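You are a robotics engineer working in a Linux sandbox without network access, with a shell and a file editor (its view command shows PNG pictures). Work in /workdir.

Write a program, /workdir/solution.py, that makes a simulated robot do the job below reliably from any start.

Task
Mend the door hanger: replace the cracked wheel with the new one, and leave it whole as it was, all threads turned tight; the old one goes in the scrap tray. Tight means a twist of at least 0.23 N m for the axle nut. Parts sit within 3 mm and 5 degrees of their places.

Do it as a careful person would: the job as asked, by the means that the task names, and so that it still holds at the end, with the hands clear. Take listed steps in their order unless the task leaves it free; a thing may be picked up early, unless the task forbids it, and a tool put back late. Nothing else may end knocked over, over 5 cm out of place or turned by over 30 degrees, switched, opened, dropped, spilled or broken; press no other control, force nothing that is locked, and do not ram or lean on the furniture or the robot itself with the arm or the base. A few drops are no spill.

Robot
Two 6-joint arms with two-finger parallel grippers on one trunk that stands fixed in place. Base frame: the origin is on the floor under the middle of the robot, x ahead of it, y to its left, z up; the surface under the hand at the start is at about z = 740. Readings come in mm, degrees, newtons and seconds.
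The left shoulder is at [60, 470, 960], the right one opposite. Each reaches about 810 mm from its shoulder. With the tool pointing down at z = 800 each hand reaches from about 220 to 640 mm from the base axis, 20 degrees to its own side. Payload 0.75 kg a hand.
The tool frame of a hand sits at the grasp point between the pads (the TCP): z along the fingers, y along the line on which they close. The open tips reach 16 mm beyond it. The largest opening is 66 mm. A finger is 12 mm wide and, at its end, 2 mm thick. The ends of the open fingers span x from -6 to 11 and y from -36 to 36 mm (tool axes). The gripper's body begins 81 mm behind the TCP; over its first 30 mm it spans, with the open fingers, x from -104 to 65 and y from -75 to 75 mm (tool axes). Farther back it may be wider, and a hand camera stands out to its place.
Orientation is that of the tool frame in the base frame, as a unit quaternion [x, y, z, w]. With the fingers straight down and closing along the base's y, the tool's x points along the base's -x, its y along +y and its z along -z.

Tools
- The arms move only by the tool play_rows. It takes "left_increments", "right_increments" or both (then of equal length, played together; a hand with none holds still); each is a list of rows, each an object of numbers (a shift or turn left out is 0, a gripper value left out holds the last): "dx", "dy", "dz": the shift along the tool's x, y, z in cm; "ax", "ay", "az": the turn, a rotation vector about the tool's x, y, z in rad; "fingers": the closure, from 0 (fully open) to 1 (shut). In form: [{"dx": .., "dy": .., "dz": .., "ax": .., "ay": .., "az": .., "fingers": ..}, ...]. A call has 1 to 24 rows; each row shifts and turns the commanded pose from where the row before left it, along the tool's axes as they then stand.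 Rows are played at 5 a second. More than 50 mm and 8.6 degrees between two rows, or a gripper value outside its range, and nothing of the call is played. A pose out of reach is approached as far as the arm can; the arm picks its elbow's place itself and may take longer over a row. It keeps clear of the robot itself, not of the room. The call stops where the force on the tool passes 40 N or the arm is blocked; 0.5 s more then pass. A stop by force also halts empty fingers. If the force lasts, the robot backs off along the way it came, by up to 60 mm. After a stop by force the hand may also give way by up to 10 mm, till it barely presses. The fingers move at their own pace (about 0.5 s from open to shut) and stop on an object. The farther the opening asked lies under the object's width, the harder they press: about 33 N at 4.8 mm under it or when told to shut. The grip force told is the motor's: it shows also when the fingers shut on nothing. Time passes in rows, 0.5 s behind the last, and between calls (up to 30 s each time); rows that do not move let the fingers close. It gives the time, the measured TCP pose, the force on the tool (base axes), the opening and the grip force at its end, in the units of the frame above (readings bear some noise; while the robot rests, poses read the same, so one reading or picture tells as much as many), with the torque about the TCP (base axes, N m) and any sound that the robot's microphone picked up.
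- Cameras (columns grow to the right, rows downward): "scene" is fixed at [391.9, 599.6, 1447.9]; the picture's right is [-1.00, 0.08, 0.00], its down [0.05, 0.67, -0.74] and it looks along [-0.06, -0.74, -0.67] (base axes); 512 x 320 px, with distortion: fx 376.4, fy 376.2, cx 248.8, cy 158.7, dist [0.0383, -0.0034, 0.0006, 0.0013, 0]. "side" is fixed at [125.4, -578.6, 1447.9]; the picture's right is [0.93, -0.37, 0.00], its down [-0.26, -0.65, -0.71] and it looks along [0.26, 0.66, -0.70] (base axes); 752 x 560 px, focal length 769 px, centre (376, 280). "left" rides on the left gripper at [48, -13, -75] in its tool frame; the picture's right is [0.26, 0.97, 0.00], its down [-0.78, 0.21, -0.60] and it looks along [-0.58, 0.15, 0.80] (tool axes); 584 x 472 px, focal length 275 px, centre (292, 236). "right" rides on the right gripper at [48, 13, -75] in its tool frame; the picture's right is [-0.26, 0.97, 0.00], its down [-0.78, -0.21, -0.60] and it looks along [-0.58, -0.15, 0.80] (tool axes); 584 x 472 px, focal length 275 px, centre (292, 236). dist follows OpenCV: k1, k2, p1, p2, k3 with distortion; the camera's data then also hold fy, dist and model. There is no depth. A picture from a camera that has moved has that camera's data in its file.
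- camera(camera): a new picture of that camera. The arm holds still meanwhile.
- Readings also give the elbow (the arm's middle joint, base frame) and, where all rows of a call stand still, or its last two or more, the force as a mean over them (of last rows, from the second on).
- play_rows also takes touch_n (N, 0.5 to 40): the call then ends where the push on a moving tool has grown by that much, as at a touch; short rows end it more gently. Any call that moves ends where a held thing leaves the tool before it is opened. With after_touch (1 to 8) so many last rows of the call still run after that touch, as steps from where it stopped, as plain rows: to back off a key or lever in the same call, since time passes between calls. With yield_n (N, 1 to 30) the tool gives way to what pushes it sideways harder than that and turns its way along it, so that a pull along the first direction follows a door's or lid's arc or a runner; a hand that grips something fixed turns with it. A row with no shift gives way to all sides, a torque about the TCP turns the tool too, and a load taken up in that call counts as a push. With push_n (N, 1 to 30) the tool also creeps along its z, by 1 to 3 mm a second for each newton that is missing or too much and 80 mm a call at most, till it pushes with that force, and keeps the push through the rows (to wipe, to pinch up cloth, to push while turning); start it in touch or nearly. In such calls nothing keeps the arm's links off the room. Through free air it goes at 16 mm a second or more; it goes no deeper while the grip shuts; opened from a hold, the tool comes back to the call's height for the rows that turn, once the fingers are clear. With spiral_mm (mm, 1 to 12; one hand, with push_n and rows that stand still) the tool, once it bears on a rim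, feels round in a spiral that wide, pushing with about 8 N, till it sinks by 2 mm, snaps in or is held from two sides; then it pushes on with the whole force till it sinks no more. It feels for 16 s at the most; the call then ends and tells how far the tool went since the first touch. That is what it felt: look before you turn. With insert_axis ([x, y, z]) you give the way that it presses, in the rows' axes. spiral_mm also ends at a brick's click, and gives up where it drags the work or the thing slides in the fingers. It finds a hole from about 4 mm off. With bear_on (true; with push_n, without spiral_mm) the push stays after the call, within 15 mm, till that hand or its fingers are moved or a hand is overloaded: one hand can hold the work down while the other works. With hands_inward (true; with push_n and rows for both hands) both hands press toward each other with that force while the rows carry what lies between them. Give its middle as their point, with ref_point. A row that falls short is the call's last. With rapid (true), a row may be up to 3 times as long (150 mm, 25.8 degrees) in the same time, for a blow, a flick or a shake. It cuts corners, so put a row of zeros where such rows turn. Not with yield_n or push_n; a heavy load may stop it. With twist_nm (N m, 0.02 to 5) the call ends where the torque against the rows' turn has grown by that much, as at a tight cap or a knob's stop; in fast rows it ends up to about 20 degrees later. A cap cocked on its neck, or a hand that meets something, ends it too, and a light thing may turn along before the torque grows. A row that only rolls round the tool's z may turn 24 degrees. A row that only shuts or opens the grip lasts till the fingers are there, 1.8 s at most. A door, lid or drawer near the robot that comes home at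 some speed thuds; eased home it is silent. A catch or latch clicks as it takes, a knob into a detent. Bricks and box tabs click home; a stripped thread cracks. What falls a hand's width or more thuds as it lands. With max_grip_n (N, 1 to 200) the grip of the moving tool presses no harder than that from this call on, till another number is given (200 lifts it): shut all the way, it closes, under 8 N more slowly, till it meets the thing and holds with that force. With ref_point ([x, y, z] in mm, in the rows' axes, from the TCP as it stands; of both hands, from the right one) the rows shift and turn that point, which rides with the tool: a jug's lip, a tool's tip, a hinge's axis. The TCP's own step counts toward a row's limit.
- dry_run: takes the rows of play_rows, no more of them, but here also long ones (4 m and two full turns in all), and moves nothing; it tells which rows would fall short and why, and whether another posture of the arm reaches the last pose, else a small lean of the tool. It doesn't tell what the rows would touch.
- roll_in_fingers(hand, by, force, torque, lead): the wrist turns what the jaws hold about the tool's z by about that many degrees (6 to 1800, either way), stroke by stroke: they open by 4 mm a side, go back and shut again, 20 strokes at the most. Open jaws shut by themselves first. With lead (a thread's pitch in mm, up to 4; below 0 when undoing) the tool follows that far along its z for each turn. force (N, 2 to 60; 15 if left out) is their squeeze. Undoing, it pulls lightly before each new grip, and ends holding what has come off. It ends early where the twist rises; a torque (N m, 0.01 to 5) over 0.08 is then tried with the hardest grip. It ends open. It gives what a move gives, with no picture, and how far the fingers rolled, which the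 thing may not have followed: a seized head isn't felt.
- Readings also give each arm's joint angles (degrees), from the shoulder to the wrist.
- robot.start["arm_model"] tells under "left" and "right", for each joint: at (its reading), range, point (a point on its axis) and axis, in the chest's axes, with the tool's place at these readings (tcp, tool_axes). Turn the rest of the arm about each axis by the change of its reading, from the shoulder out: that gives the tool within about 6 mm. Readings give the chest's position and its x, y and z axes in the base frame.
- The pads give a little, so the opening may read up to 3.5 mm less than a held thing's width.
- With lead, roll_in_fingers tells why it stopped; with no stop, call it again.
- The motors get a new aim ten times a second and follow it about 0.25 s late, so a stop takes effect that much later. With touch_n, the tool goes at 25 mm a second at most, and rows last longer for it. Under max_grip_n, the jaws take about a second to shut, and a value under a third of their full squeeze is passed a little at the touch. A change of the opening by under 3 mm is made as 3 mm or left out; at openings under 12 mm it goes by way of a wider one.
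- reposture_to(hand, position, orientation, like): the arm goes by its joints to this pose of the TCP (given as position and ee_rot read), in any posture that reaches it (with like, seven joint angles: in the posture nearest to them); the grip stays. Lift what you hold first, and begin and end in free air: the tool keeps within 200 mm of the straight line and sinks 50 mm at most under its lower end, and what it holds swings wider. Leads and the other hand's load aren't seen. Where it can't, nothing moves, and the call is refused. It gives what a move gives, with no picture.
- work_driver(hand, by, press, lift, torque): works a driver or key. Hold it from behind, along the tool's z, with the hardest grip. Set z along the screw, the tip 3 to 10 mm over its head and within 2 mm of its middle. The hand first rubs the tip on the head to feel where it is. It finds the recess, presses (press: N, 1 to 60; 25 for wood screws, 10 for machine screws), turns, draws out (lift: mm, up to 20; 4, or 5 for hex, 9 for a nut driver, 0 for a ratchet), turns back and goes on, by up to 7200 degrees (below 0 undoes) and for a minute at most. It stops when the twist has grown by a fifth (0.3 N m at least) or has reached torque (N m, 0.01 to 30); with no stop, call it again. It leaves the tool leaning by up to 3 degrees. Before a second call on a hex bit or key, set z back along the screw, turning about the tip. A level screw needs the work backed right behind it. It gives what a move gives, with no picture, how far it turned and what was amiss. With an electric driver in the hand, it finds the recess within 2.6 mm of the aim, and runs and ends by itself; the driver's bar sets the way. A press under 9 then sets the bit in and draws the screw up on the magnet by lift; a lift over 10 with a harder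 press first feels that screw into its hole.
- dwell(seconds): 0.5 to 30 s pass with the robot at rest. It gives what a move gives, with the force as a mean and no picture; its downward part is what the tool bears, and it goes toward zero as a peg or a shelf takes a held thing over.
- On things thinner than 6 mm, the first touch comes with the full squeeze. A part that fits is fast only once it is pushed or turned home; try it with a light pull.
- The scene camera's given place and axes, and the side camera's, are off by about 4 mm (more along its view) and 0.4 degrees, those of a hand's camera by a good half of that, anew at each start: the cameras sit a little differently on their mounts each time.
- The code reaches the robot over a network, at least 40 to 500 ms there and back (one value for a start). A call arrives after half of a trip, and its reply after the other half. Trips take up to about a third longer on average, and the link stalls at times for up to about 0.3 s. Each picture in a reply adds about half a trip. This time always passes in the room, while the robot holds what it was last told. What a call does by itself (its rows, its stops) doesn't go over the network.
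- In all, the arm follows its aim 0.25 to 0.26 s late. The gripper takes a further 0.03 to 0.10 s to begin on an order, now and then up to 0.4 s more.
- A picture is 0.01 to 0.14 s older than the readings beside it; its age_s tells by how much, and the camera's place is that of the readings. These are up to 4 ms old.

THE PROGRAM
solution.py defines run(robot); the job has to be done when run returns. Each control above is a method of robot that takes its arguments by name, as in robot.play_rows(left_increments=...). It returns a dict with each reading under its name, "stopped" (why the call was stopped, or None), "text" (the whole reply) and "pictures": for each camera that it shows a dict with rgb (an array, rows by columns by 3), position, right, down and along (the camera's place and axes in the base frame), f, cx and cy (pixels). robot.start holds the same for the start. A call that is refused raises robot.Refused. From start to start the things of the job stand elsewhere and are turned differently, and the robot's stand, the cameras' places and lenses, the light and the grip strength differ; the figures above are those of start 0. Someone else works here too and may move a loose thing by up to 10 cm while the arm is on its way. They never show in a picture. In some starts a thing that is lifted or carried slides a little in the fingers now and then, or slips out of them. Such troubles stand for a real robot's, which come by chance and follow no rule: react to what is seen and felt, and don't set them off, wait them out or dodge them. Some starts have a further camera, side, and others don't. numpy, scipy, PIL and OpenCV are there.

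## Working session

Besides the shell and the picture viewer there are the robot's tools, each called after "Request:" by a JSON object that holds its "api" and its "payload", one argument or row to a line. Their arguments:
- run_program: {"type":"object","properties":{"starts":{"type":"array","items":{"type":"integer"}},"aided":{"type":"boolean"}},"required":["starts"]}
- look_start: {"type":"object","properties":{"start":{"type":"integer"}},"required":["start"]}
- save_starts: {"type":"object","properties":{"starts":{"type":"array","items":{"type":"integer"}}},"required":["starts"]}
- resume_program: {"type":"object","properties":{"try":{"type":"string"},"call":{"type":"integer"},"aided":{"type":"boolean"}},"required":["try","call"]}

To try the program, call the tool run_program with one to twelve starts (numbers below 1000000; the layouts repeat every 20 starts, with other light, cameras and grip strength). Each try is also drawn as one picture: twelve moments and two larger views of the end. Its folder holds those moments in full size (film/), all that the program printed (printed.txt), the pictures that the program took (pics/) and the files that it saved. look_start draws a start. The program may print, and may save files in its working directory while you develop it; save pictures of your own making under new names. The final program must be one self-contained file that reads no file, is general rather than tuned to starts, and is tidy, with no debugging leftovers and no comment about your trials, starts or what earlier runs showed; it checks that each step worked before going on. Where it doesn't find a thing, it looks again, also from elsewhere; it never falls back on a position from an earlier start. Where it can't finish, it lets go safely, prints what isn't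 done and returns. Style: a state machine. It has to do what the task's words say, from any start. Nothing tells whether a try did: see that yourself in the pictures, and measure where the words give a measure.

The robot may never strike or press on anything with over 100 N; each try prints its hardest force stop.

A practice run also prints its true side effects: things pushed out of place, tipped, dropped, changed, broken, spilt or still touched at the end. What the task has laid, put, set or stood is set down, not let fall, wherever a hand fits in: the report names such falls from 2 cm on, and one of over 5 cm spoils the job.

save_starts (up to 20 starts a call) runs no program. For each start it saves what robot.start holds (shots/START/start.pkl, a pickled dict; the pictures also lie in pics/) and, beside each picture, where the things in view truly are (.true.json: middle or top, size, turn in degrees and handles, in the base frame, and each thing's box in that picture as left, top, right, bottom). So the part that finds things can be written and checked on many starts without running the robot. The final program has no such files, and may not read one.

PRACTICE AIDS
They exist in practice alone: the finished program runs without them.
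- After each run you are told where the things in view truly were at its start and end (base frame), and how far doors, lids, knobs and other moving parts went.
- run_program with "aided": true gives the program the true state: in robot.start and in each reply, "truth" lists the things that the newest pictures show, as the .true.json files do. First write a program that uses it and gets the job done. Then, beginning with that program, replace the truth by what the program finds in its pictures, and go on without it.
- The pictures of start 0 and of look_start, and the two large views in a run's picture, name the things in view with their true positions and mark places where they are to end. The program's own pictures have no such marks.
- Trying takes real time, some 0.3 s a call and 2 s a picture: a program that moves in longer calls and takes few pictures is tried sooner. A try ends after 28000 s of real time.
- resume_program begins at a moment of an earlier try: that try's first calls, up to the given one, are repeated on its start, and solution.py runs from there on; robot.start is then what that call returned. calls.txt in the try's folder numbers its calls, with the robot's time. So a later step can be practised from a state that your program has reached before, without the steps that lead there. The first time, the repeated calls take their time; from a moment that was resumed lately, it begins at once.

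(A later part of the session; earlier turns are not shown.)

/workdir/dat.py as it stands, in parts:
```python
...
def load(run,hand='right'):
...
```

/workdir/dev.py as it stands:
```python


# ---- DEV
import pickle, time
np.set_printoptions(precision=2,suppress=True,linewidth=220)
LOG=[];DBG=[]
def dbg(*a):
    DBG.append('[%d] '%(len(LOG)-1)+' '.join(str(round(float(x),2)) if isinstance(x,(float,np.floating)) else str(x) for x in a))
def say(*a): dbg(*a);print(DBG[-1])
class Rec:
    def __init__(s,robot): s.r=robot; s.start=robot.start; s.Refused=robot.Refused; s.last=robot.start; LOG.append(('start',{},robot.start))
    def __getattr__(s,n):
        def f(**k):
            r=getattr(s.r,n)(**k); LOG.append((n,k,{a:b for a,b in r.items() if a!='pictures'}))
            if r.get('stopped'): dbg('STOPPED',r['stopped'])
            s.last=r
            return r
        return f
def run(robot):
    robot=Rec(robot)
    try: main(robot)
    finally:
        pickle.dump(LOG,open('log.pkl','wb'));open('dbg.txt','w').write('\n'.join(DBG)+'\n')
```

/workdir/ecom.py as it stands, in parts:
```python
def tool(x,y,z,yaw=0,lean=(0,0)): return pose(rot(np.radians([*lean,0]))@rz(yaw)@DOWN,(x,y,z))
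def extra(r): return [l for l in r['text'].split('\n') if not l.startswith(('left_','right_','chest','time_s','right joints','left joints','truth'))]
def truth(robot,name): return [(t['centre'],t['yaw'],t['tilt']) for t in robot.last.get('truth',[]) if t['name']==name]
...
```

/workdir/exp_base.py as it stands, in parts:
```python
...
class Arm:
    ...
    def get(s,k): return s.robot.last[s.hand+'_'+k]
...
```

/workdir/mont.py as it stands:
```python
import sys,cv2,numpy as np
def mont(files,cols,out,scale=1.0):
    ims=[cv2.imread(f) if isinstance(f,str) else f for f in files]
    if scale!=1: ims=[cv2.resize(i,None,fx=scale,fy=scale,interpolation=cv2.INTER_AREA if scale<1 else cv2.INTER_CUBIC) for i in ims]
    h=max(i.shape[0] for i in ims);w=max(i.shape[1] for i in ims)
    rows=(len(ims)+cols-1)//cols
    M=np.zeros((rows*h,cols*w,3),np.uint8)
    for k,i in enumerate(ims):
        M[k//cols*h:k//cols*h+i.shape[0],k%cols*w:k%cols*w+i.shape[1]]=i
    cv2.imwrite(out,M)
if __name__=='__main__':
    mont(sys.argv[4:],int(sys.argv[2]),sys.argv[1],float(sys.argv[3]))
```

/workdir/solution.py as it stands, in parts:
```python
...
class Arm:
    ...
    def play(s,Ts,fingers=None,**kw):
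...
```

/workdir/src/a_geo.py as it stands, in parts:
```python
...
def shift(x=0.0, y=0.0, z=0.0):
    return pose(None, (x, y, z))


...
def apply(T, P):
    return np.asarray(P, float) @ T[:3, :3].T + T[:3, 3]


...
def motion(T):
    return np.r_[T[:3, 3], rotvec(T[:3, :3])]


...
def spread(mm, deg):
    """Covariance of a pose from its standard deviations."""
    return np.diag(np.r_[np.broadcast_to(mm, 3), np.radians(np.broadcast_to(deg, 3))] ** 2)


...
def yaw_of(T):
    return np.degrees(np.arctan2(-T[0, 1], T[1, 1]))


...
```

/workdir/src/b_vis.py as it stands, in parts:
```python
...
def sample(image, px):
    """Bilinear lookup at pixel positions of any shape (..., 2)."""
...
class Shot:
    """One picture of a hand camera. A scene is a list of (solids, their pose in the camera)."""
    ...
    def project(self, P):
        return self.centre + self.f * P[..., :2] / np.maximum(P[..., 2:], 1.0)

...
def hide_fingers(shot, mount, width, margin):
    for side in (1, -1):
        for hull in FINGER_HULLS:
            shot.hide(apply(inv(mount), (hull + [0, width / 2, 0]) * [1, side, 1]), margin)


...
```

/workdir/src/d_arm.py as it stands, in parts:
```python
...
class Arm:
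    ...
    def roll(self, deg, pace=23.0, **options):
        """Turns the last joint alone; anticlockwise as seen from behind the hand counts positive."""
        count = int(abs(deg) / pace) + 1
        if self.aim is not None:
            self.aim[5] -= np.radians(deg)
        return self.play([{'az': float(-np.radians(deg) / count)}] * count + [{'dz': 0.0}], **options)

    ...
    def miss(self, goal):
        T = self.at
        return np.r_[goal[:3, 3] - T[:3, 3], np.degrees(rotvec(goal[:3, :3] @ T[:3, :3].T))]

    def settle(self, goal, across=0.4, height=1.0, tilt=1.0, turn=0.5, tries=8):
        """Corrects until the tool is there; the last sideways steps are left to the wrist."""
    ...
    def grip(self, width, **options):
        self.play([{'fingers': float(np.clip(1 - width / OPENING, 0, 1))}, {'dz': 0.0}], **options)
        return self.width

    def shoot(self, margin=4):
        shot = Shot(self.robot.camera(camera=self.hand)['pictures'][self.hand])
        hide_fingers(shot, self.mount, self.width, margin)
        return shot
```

```bash
cd /workdir && cat > e9.py <<'EOF'
def main(robot):
    st=dict(robot.start);a=Arm(robot,'right',st) if 'arm_model' in robot.start else None
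    if a is None:
        s0=pickle.load(open('/workdir/runs/012_start0/log.pkl','rb'))[0][2]
        robot.start=s0;st=dict(s0);a=Arm(robot,'right',st);a.play([{'dz':0.}])
    a.errors,a.mount,a.cov=pickle.load(open('/workdir/runs/012_start0/cal.pkl','rb'))
    a.belief=a.errors.copy()
    def park(x,y,h,yaw,w):
        p=a.at;a.go(shift(0,0,135-p[2,3])@p,tool(x,y,135,yaw),tool(x,y,h+8,yaw));a.settle(tool(x,y,h+.5,yaw),2,.7,2,3);a.grip(w);a.go(tool(x,y,h+25,yaw));a.shoot();a.go(tool(x,y,135,yaw));a.shoot()
    say('yaw',yaw_of(a.at))
    a.go(shift(0,0,15)@a.at);a.roll(-120)
    park(-85,10,18.5,0,32)
    a.go(tool(0,0,135,-60),tool(0,0,112,-60),width=32);a.settle(tool(0,0,110,-60),1,2)
    for i in range(13):
        G=tool(0,0,100.5+.75*min(i,11),-60);ok=a.settle(G,across=1,height=1.2,turn=2);m=a.miss(G)
        w=a.grip(0);a.roll(180);say(i,w,truth(robot,'axle nut'))
        if i<12: a.grip(32);a.roll(-180)
    a.go(shift(0,0,20)@a.at);a.roll(-120);a.shoot()
    park(-85,50,18.5,0,32)
    a.go(tool(-30,-32,150,0));a.shoot()
    a.go(tool(0,-32,135,90),width=50);a.shoot();a.go(tool(0,-32,105,90));a.settle(tool(0,-32,91,90));a.shoot();say('plate',a.grip(0));a.shoot()
    a.go(tool(0,-32,120,90),pace=3);say(extra(robot.last),truth(robot,'cheek plate'),truth(robot,'hanger strap'));a.shoot()
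    park(-80,130,17,90,50)
    a.go(tool(-30,-32,150,0));a.shoot();a.go(tool(0,0,120,0),width=40);a.shoot();a.go(tool(0,0,95,0));a.settle(tool(0,0,83,0));a.shoot();say('collar',a.grip(0));a.shoot()
    a.go(tool(0,0,120,0),pace=3);say(extra(robot.last),robot.last['truth']);a.shoot()
    park(-75,-130,18,0,40)
    a.go(tool(-30,-32,150,0));a.shoot();a.go(tool(0,0,120,90),width=66);a.shoot();a.go(tool(0,0,90,90));a.settle(tool(0,0,85,90));a.go(tool(0,0,65,90),pace=5);a.settle(tool(0,0,65,90));a.shoot();say('wheel',a.grip(0));a.shoot()
    a.go(tool(0,0,125,90),pace=3);say(extra(robot.last),truth(robot,'cracked wheel'),truth(robot,'hanger strap'));a.shoot()
    park(-10,-150,22,90,66)
    for T in (tool(-30,-32,150,0),tool(-30,-32,115,0),tool(0,-32,115,90),tool(0,0,115,0),tool(-50,-32,100,0,(0,-25))): a.go(T);a.shoot()
    a.go(tool(-50,-32,150,0))
EOF
cat src/[a-d]_*.py dev.py ecom.py e9.py > solution.py; tail -3 runs/012_start0/calls.txt | cut -c1-200
```

```text
98 163.3 s play_rows
99 164.7 s play_rows
100 164.9 s camera
```

Request:
{"api": "resume_program", "payload": {
  "try": "012_start0",
  "call": 99,
  "aided": true
}}

```text
start 0: the program ran to its end; ended at 476 s after 200 calls; force stops 0; side effects: none; picture: runs/014_start0/film.png
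truly, at the start (base frame, mm): new wheel middle [397.0, -204.0, 751.0], turned 19.0 degrees; cheek plate middle [470.0, -177.0, 818.0], turned -90.0 degrees; axle nut middle [470.0, -145.0, 826.0], turned -90.0 degrees; axle nut middle [470.0, -209.0, 826.0], turned -90.0 degrees; cracked wheel middle [470.0, -145.0, 794.0], turned -90.0 degrees; scrap top [355.0, 138.0, 744.0], turned -96.0 degrees; scrap tray middle [355.0, 138.0, 754.0], turned -96.0 degrees; star knob middle [340.0, 249.0, 754.0], turned 0.0 degrees; thumb nut middle [267.0, 242.0, 749.0], turned 0.0 degrees; brass liner middle [420.0, 259.0, 762.0], turned 0.0 degrees; drill bushing middle [480.0, 259.0, 763.0], turned 0.0 degrees; hanger strap middle [470.0, -93.0, 801.0], turned -90.0 degrees; brass liner middle [420.0, 321.0, 762.0], turned 0.0 degrees; star knob middle [340.0, 329.0, 754.0], turned 0.0 degrees; thick washer middle [270.0, 305.0, 744.0], turned 0.0 degrees; stop pin middle [540.0, 259.0, 772.0], turned 0.0 degrees
truly, at the end (base frame, mm): brass collar middle [469.0, -145.0, 779.0], turned -91.0 degrees; new wheel middle [397.0, -205.0, 751.0], turned 19.0 degrees; brass collar middle [400.0, -274.0, 744.0], turned -105.0 degrees; cheek plate middle [410.0, -141.0, 758.0], turned -89.0 degrees; axle nut middle [384.0, -94.0, 744.0], turned -31.0 degrees; axle nut middle [383.0, -134.0, 744.0], turned 150.0 degrees; cracked wheel middle [460.0, -296.0, 751.0], turned -92.0 degrees; scrap top [355.0, 138.0, 744.0], turned -96.0 degrees; hanger strap middle [469.0, -93.0, 801.0], turned -90.0 degrees; combination spanner middle [283.0, -180.0, 757.0], turned -88.0 degrees; spanner rest middle [283.0, -180.0, 747.0], turned -88.0 degrees; leaflet middle [692.0, -88.0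, 873.0], turned -106.0 degrees; star knob middle [340.0, 329.0, 754.0], turned 0.0 degrees; thick washer middle [270.0, 365.0, 744.0], turned 0.0 degrees; brass liner middle [420.0, 321.0, 762.0], turned 0.0 degrees; thick washer middle [270.0, 305.0, 744.0], turned 0.0 degrees
([383.0, -134.0, 744.0], 150.0, 0)]
[115] plate 35.7
[117] [] [([469.0, -177.0, 843.0], -90.0, 1)] [([470.0, -93.0, 801.0], -90.0, 0)]
[140] collar 24.8
[142] [] [{'name': 'new wheel', 'centre': [397.0, -205.0, 751.0], 'size': [56.0, 56.0, 22.0], 'yaw': 19.0, 'tilt': 0, 'foot_top_z': [740.0, 762.0]}, {'name': 'brass collar', 'centre': [471.0, -144.0, 845.0], 'size': [26.0, 25.0, 8.0], 'yaw': -92.0, 'tilt': 0, 'foot_top_z': [840.0, 849.0]}, {'name': 'cheek plate', 'centre': [410.0, -141.0, 758.0], 'size': [100.0, 36.0, 8.0], 'yaw': -89.0, 'tilt': 161, 'foot_top_z': [740.0, 777.0]}, {'name': 'axle nut', 'centre': [384.0, -94.0, 744.0], 'size': [17.0, 20.0, 8.0], 'yaw': -31.0, 'tilt': 0, 'foot_top_z': [740.0, 748.0]}, {'name': 'axle nut', 'centre': [383.0, -134.0, 744.0], 'size': [17.0, 20.0, 8.0], 'yaw': 150.0, 'tilt': 0, 'foot_top_z': [740.0, 748.0]}, {'name': 'cracked wheel', 'centre': [470.0, -145.0, 794.0], 'size': [56.0, 56.0, 22.0], 'yaw': -91.0, 'tilt': 0, 'foot_top_z': [783.0, 805.0]}, {'name': 'scrap', 'top': [355.0, 138.0, 744.0], 'size': [104.0, 94.0], 'yaw': -96.0}, {'name': 'hanger strap', 'centre': [470.0, -93.0, 801.0], 'size': [275.0, 40.0, 61.0], 'yaw': -90.0, 'tilt': 0, 'foot_top_z': [770.0, 831.0]}, {'name': 'combination spanner', 'centre': [283.0, -180.0, 757.0], 'size': [215.0, 39.0, 11.0], 'yaw': -88.0, 'tilt': 2, 'foot_top_z': [750.0, 763.0], 'handles': [[282.0, -181.0, 757.0]]}, {'name': 'spanner rest', 'centre': [283.0, -180.0, 747.0], 'size': [112.0, 48.0, 14.0], 'yaw': -88.0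, 'tilt': 0, 'foot_top_z': [740.0, 754.0]}, {'name': 'leaflet', 'centre': [692.0, -88.0, 873.0], 'size': [420.0, 193.0, 265.0], 'yaw': -106.0, 'tilt': 0, 'foot_top_z': [740.0, 1005.0]}, {'name': 'star knob', 'centre': [340.0, 329.0, 754.0], 'size': [41.0, 39.0, 28.0], 'yaw': 0.0, 'tilt': 0, 'foot_top_z': [740.0, 768.0]}, {'name': 'thick washer', 'centre': [270.0, 365.0, 744.0], 'size': [25.0, 24.0, 8.0], 'yaw': 0.0, 'tilt': 0, 'foot_top_z': [740.0, 748.0]}, {'name': 'brass liner', 'centre': [420.0, 321.0, 762.0], 'size': [26.0, 25.0, 20.0], 'yaw': 0.0, 'tilt': 0, 'foot_top_z': [752.0, 772.0]}, {'name': 'thick washer', 'centre': [270.0, 305.0, 744.0], 'size': [25.0, 24.0, 8.0], 'yaw': 0.0, 'tilt': 0, 'foot_top_z': [740.0, 748.0]}, {'name': 'star knob', 'centre': [340.0, 249.0, 754.0], 'size': [41.0, 39.0, 28.0], 'yaw': 0.0, 'tilt': 0, 'foot_top_z': [740.0, 768.0]}]
[172] wheel 55.0
[174] [] [([470.0, -145.0, 853.0], -91.0, 0)] [([469.0, -93.0, 801.0], -90.0, 0)]
```

View /workdir/runs/014_start0/film.png

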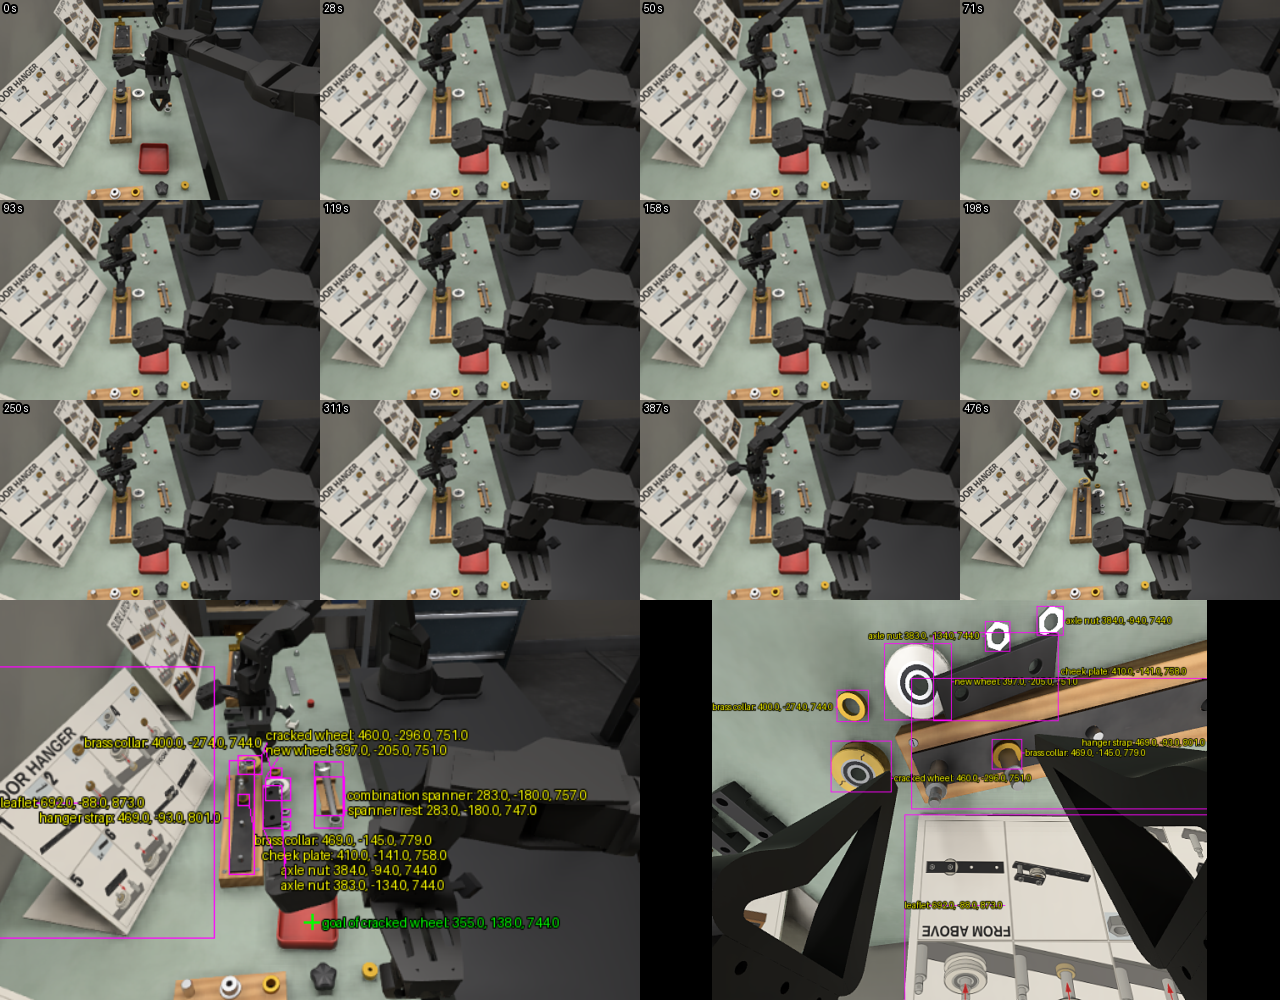

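```bash
cd /workdir && ls runs/014_start0/pics | grep png | tr '\n' ' '; head -c 3000 runs/014_start0/printed.txt; grep -i STOPPED runs/014_start0/dbg.txt
```

```text
133_right.png 136_right.png 236_right.png 242_right.png 244_right.png 246_right.png 249_right.png 253_right.png 255_right.png 257_right.png 262_right.png 265_right.png 267_right.png 269_right.png 279_right.png 282_right.png 284_right.png 290_right.png 292_right.png 294_right.png 297_right.png 314_right.png 316_right.png 318_right.png 331_right.png 333_right.png 335_right.png 337_right.png 339_right.png 341_right.png 343_right.png [0] yaw 119.85
[19] 0 16.1 [([469.0, -145.0, 827.0], 90.0, 0), ([383.0, -134.0, 744.0], 150.0, 0)]
[27] 1 16.1 [([470.0, -145.0, 828.0], -91.0, 0), ([383.0, -134.0, 744.0], 150.0, 0)]
[33] 2 16.1 [([470.0, -145.0, 828.0], 89.0, 0), ([383.0, -134.0, 744.0], 150.0, 0)]
[38] 3 16.1 [([469.0, -146.0, 829.0], -91.0, 0), ([383.0, -134.0, 744.0], 150.0, 0)]
[43] 4 16.1 [([470.0, -145.0, 830.0], 89.0, 0), ([383.0, -134.0, 744.0], 150.0, 0)]
[49] 5 16.1 [([470.0, -145.0, 831.0], -91.0, 0), ([383.0, -134.0, 744.0], 150.0, 0)]
[55] 6 16.1 [([470.0, -145.0, 831.0], 89.0, 0), ([383.0, -134.0, 744.0], 150.0, 0)]
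[63] 7 16.1 [([470.0, -145.0, 832.0], -91.0, 0), ([383.0, -134.0, 744.0], 150.0, 0)]
[67] 8 16.1 [([469.0, -145.0, 833.0], 89.0, 0), ([383.0, -134.0, 744.0], 150.0, 0)]
[71] 9 16.1 [([469.0, -145.0, 834.0], -91.0, 0), ([383.0, -134.0, 744.0], 150.0, 0)]
[76] 10 16.1 [([470.0, -145.0, 834.0], 89.0, 0), ([383.0, -134.0, 744.0], 150.0, 0)]
[86] 11 16.1 [([470.0, -145.0, 835.0], -90.0, 1), ([383.0, -134.0, 744.0], 150.0, 0)]
[95] 12 16.1 [([470.0, -145.0, 835.0], 90.0, 1), ([383.0, -134.0, 744.0], 150.0, 0)]
[115] plate 35.7
[117] [] [([469.0, -177.0, 843.0], -90.0, 1)] [([470.0, -93.0, 801.0], -90.0, 0)]
[140] collar 24.8
[142] [] [{'name': 'new wheel', 'centre': [397.0, -205.0, 751.0], 'size': [56.0, 56.0, 22.0], 'yaw': 19.0, 'tilt': 0, 'foot_top_z': [740.0, 762.0]}, {'name': 'brass collar', 'centre': [471.0, -144.0, 845.0], 'size': [26.0, 25.0, 8.0], 'yaw': -92.0, 'tilt': 0, 'foot_top_z': [840.0, 849.0]}, {'name': 'cheek plate', 'centre': [410.0, -141.0, 758.0], 'size': [100.0, 36.0, 8.0], 'yaw': -89.0, 'tilt': 161, 'foot_top_z': [740.0, 777.0]}, {'name': 'axle nut', 'centre': [384.0, -94.0, 744.0], 'size': [17.0, 20.0, 8.0], 'yaw': -31.0, 'tilt': 0, 'foot_top_z': [740.0, 748.0]}, {'name': 'axle nut', 'centre': [383.0, -134.0, 744.0], 'size': [17.0, 20.0, 8.0], 'yaw': 150.0, 'tilt': 0, 'foot_top_z': [740.0, 748.0]}, {'name': 'cracked wheel', 'centre': [470.0, -145.0, 794.0], 'size': [56.0, 56.0, 22.0], 'yaw': -91.0, 'tilt': 0, 'foot_top_z': [783.0, 805.0]}, {'name': 'scrap', 'top': [355.0, 138.0, 744.0], 'size': [104.0, 94.0], 'yaw': -96.0}, {'name': 'hanger strap', 'centre': [470.0, -93.0, 801.0], 'size': [275.0, 40.0, 61.0], 'yaw': -90.0, 'tilt': 0, 'foot_top_z': [770.0, 831.0]}, {'name': 'combination spanner', 'centre': [283.0, -180.0, 757.0], 'size': [215.0, 39.0, 11.0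], 'yaw': -88.0, 'tilt': 2, 'foot_top_z': [750.0, 763.0], 'handles': [[282.0, -181.0, 757.0]]}, {'name': 'spanner rest', 'centre': [283.0, -180.0, 747.0], 'size': [112.0, 48.0, 14.0], 'yaw': -88.0, 'tilt': 0, 'foot_top_z': [740.0, 754.0]}, {'name': 'leaflet', 'centre': [692.0, -88.0, 873.0], 'size': [420.0, 193.0, 265.0], 'yaw': -106.0, 'tilt': 0, 'foot_top_z': [740.0, 1005.0]}, {'name': 'star knob', 'centre': [340.0, 329.0, 754.0], 'size': [41.0, 39.0, 28.0], 'yaw': 0.0, 'tilt': 0, 'foot_top_z': [740.0, 768.0]}, {'name': 'thick washer', 'centre': [270.0, 365.0, 744.0], 'size': [25.0, [119] STOPPED stopped in row 5 (right hand): the held thing left the tool; the commanded pose is now the measured one
```

```bash
cd /workdir && P=runs/014_start0/pics; python3 mont.py v/m1.png 3 1 $P/133_right.png $P/236_right.png $P/246_right.png $P/253_right.png $P/255_right.png $P/257_right.png; python3 - <<'EOF'
import pickle
L=pickle.load(open('runs/014_start0/log.pkl','rb'))
for i in range(114,122):
    n,k,r=L[i]
    print(i,n,len(k.get('right_increments',[])),r.get('time_s'),r.get('right_position'),r.get('right_grip_width'),r.get('right_gripper_force'),r.get('right_wrist_force'),[l for l in r.get('text','').split('\n') if not l.startswith(('left','right','chest','time_s','truth'))])
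print(L[119][1])
EOF
```

```text
114 camera 0 None None None None None ['taken']
115 play_rows 2 352.6 [470.1, -175.1, 829.5] 35.7 33.3 [6.8, 5.1, 10.5] []
116 camera 0 None None None None None ['taken']
117 play_rows 13 356.3 [469.4, -175.5, 854.7] 35.7 33.1 [0.3, 0.2, -10.2] []
118 camera 0 None None None None None ['taken']
119 play_rows 14 358.9 [426.2, -87.4, 873.8] 0.0 24.3 [-3.8, -4.7, -2.1] ['stopped in row 5 (right hand): the held thing left the tool; the commanded pose is now the measured one']
120 play_rows 6 360.9 [388.1, -12.9, 757.7] 0.0 24.1 [-5.9, -8.8, 4.4] []
121 play_rows 2 362.4 [388.0, -11.1, 757.7] 50.1 0.1 [-10.3, -14.8, 3.7] []
{'right_increments': [{'dx': 0.1630798828684476, 'dy': 0.07168778389323052, 'dz': -1.3409974751240952, 'ax': -0.010562279233073825, 'ay': 0.008123844156858835, 'az': 0.0017440065174452056}, {'dx': -2.4542640151298456, 'dy': 1.2515693918112447, 'dz': 1.7734839819507897, 'ax': -0.0286224272290525, 'ay': 0.016188169968508467, 'az': -0.0016480522678720523}, {'dx': -2.4489876727160835, 'dy': 0.8531908200258271, 'dz': -0.15006515511782936, 'ax': 0.004355699445570867, 'ay': -0.0023866696891923765, 'az': 0.0010847030682237255}, {'dx': -2.447942871157514, 'dy': 0.8571727509308744, 'dz': -0.15049745010147716, 'ax': 0.0043124571636822305, 'ay': -0.0024817431147498834, 'az': 0.001343574277934046}, {'dx': -2.442306227424015, 'dy': 0.8583170301443716, 'dz': -0.15081201902389693, 'ax': 0.004435322117493305, 'ay': -0.002371540285953467, 'az': 0.0015743303497780267}, {'dx': -2.431509735331204, 'dy': 0.8547443241402164, 'dz': -0.15166979204349218, 'ax': 0.004816125825928459, 'ay': -0.0020301584628404008, 'az': 0.0018142829855920283}, {'dx': -2.42910011586586, 'dy': 0.8596940590194947, 'dz': -0.15380369765355226, 'ax': 0.004794401009400608,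 'ay': -0.0021437013938465795, 'az': 0.002336634658987365}, {'dx': -2.432951090263052, 'dy': 0.8754186989337314, 'dz': -0.15568688862754243, 'ax': 0.004302779909869753, 'ay': -0.002628370260726679, 'az': 0.0031315633747997186}, {'dx': 0.03235491594517157, 'dy': 0.2711245778050852, 'dz': 3.1430966373988554, 'ax': -0.004260577988565425, 'ay': 0.0029444892132754, 'az': -0.005316433899748989}, {'dx': -0.09697001195073937, 'dy': 0.15549745431934525, 'dz': 2.743190528318462, 'ax': -0.0006480027311570975, 'ay': -0.0007027616921262404, 'az': -0.0038124516431698634}, {'dx': -0.09766373621823447, 'dy': 0.1548209573424401, 'dz': 2.7430807231816514, 'ax': -0.0007488841168359843, 'ay': -0.0007735139603972857, 'az': -0.003391996783608363}, {'dx': -0.0972786212608682, 'dy': 0.1529963586549286, 'dz': 2.743121684657126, 'ax': -0.0008026954464922484, 'ay': -0.0008048292361895067, 'az': -0.0029915194359018925}, {'dz': 0.0}, {'dz': 0.0}]}
```

View /workdir/v/m1.png

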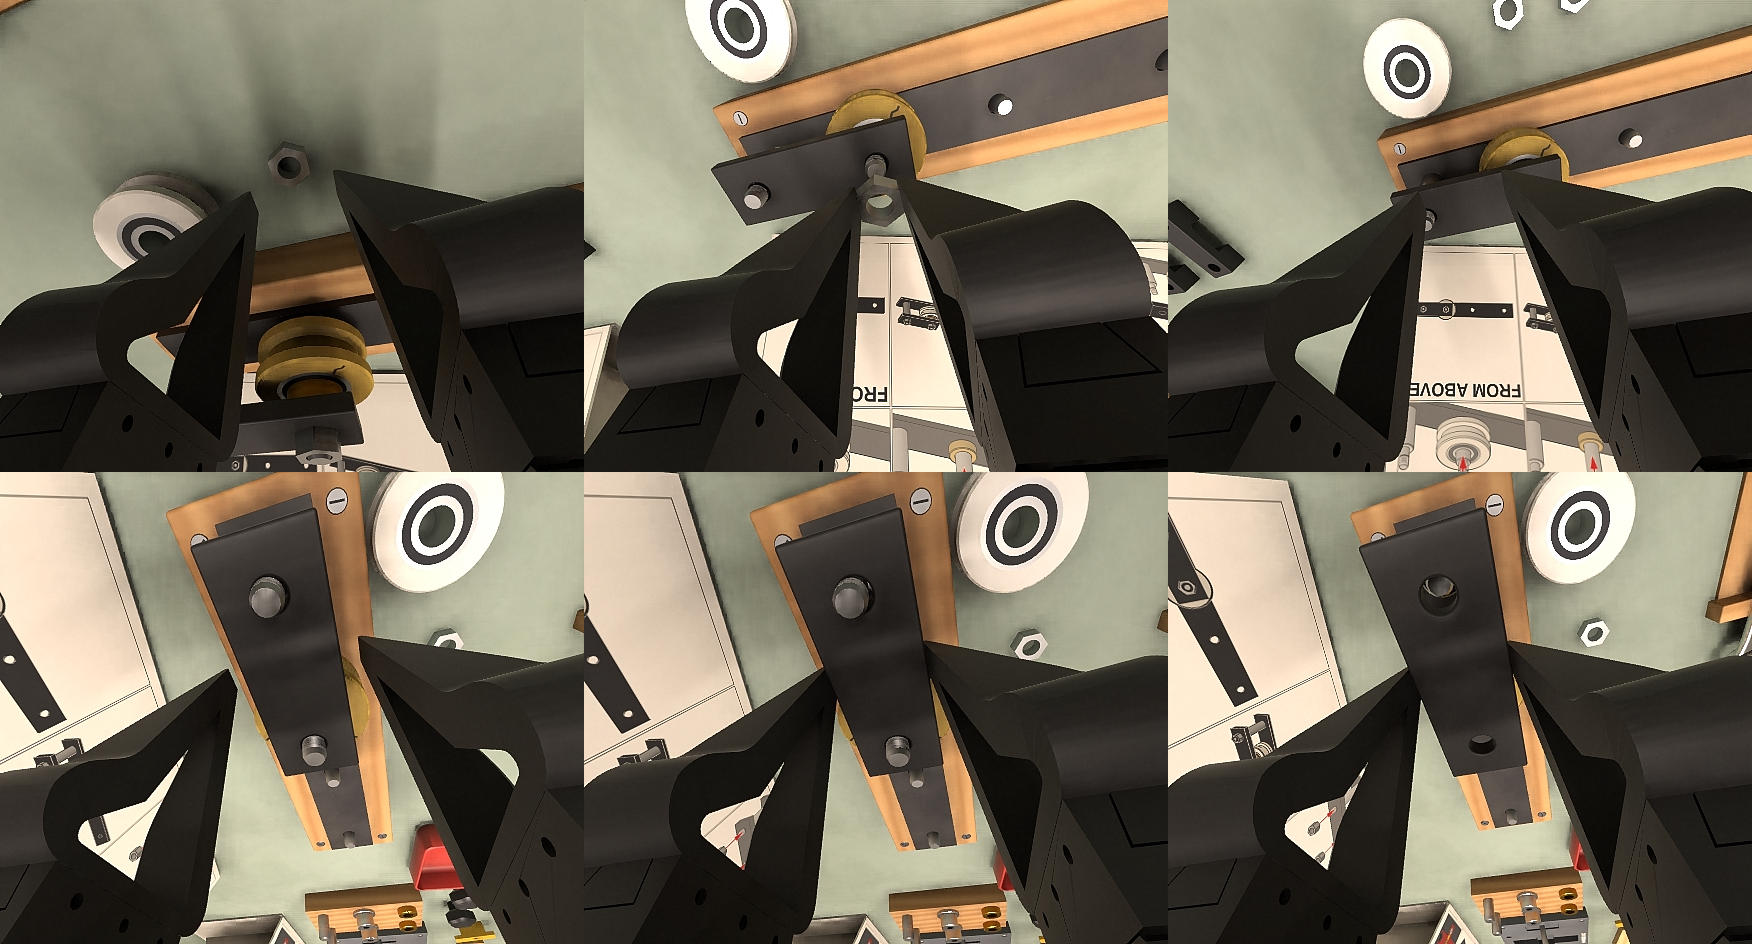

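```bash
cd /workdir && P=runs/014_start0/pics; python3 mont.py v/m1.png 3 1 $P/269_right.png $P/284_right.png $P/297_right.png $P/318_right.png $P/337_right.png $P/343_right.png
```

```text
(no output)
```

View /workdir/v/m1.png

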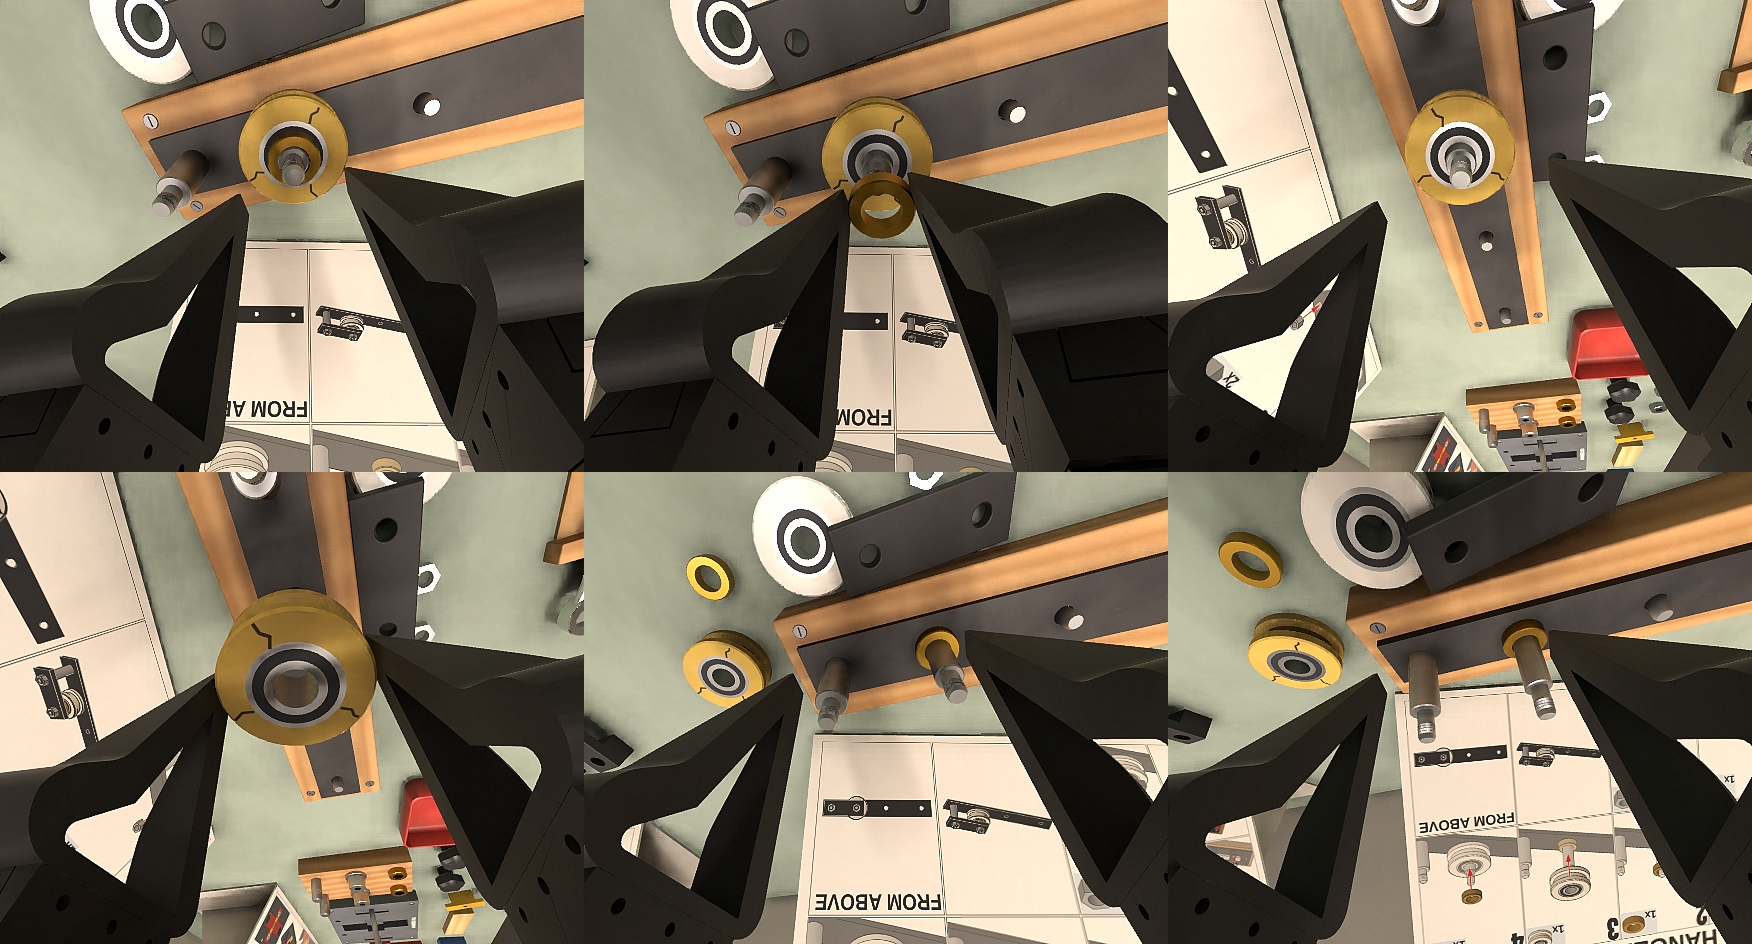

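```bash
cd /workdir && cat > lib.py <<'EOF'
import glob,pickle,json,os,sys
for f in sorted(glob.glob('/workdir/src/[a-d]_*.py')): exec(open(f).read())
from PIL import Image
np.set_printoptions(precision=2,suppress=True,linewidth=220)
def dbg(*a): pass
class R: pass
def load(run,cal=None,s0=None,hand='right'):
    L=pickle.load(open(f'/workdir/runs/{run}/log.pkl','rb'))
    r=R();r.start=pickle.load(open(f'/workdir/runs/{s0 or run}/log.pkl','rb'))[0][2]
    st=dict(r.start);a=Arm(r,hand,st)
    a.errors,a.mount,a.cov=pickle.load(open(f'/workdir/runs/{cal or run}/cal.pkl','rb'))[:3]
    files=sorted(f for f in glob.glob(f'/workdir/runs/{run}/pics/*.png') if not os.path.basename(f).startswith('000'))
    out={};i=0
    for n,k,rep in L[1:]:
        if n=='camera':
            f=files[i];i+=1;j=json.load(open(f[:-4]+'.json'))
            pic=dict(rgb=np.array(Image.open(f).convert('RGB')),f=274.7,cx=292,cy=236)
            out[int(os.path.basename(f)[:3])]=(pic,a.at,a.width)
        else: st.update(rep)
    return a,out
def circle(r,z,at=(0,0),n=72):
    t=np.linspace(0,2*np.pi,n,endpoint=False);return np.c_[at[0]+r*np.cos(t),at[1]+r*np.sin(t),np.full(n,z)]
def zoom(sh,pts,c,half,S=6,gain=1):
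    x0,y0=int(c[0]-half),int(c[1]-half)
    im=cv2.warpAffine(sh.rgb,np.array([[S,0,-S*x0],[0,S,-S*y0]],float),(2*half*S,2*half*S),flags=cv2.INTER_CUBIC)
    im=np.clip(255*(im/255.)**(1/gain),0,255).astype(np.uint8)
    for P in pts:
        for p in (sh.project(P)-[x0,y0])*S: cv2.circle(im,(int(round(p[0])),int(round(p[1]))),1,(0,255,255),-1)
    return im
EOF
cat > t7.py <<'EOF'
from lib import *
a,P=load('014_start0','012_start0','012_start0')
ims=[]
for k in (343,337):
    pic,T,w=P[k];sh=Shot(pic);hide_fingers(sh,a.mount,w,4)
    W=inv(T@a.mount);f=sh.fit(FRAME[:8],W,spread(1,.3));W=f.T@shift(-1,0,0);print(f.share,motion(T@a.mount@W))
    pts=[apply(W,circle(r,z,at,24)) for at in (AXLE,POST) for r,z in ((7.5,74),(7.5,43),(5,74),(5,86),(3.5,91))]
    for at in (AXLE,POST):
        ims.append(zoom(sh,[],sh.project(apply(W,[*at,68])),55,4,1.3))
        ims.append(zoom(sh,pts,sh.project(apply(W,[*at,68])),55,4,1.3))
Image.fromarray(np.vstack([np.hstack(ims[:4]),np.hstack(ims[4:])])).save('v/m1.png')
EOF
python3 t7.py
```

```text
0.7018255578093306 [-1.25 -0.73 -0.28  0.   -0.   -0.  ]
0.7792207792207793 [-1.01 -0.13 -0.18  0.   -0.   -0.  ]
```

View /workdir/v/m1.png

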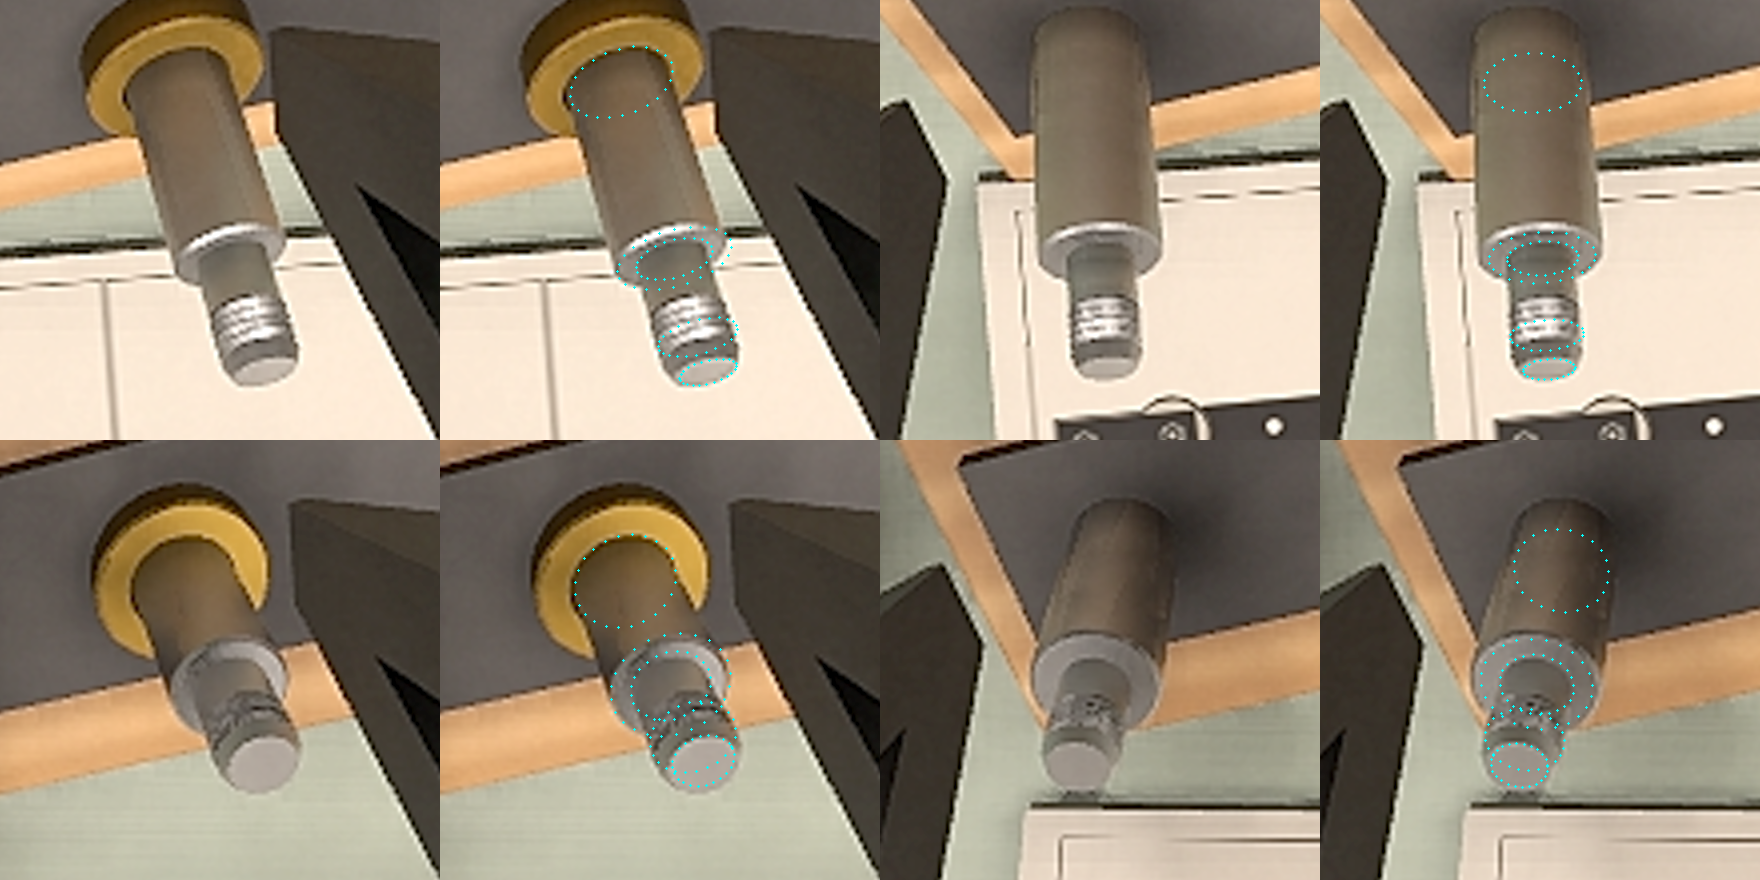

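```bash
cd /workdir && cat > t8.py <<'EOF'
from lib import *
from scipy.optimize import least_squares
a,P=load('014_start0','012_start0','012_start0')
def ortho(k,z,half,S,c=(0,0),gain=1.5,world=False):
    pic,T,w=P[k];sh=Shot(pic)
    g=np.arange(-half*S,half*S)/S;X,Y=np.meshgrid(g+c[0],g+c[1])
    M=inv(T@a.mount) if world else inv(a.mount)
    im=sample(sh.rgb,sh.project(apply(M,np.stack([X,Y,0*X+z],-1))))
    im=np.clip(255*(im/255.)**(1/gain),0,255).astype(np.uint8)
    for i in range(-half,half):
        for j in range(-half,half):
            if (i%5==0 and j%5==0) or i==0 or j==0: cv2.circle(im,(int((i+half)*S),int((j+half)*S)),1,(255,0,0) if i%5==0 and j%5==0 else (0,255,255),-1)
    print(k,T[:3,3],w)
    return im
ims=[ortho(236,10,15,20),ortho(284,10,15,20),ortho(318,0,30,10),ortho(257,9,15,20,(32,0),2),ortho(257,9,15,20,(-32,0),2),ortho(253,22,30,10,(-73,-59),.6,True)]
Image.fromarray(np.vstack([np.hstack(ims[:3]),np.hstack(ims[3:])])).save('v/m1.png')
EOF
python3 t8.py
```

```text
236 [  0.85   1.18 133.72] 16.1
284 [ -0.3    0.63 118.82] 24.8
318 [  0.78   0.78 125.65] 55.0
257 [ -1.   -32.44 114.89] 35.7
257 [ -1.   -32.44 114.89] 35.7
253 [  0.23 -32.09  90.18] 49.9
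```

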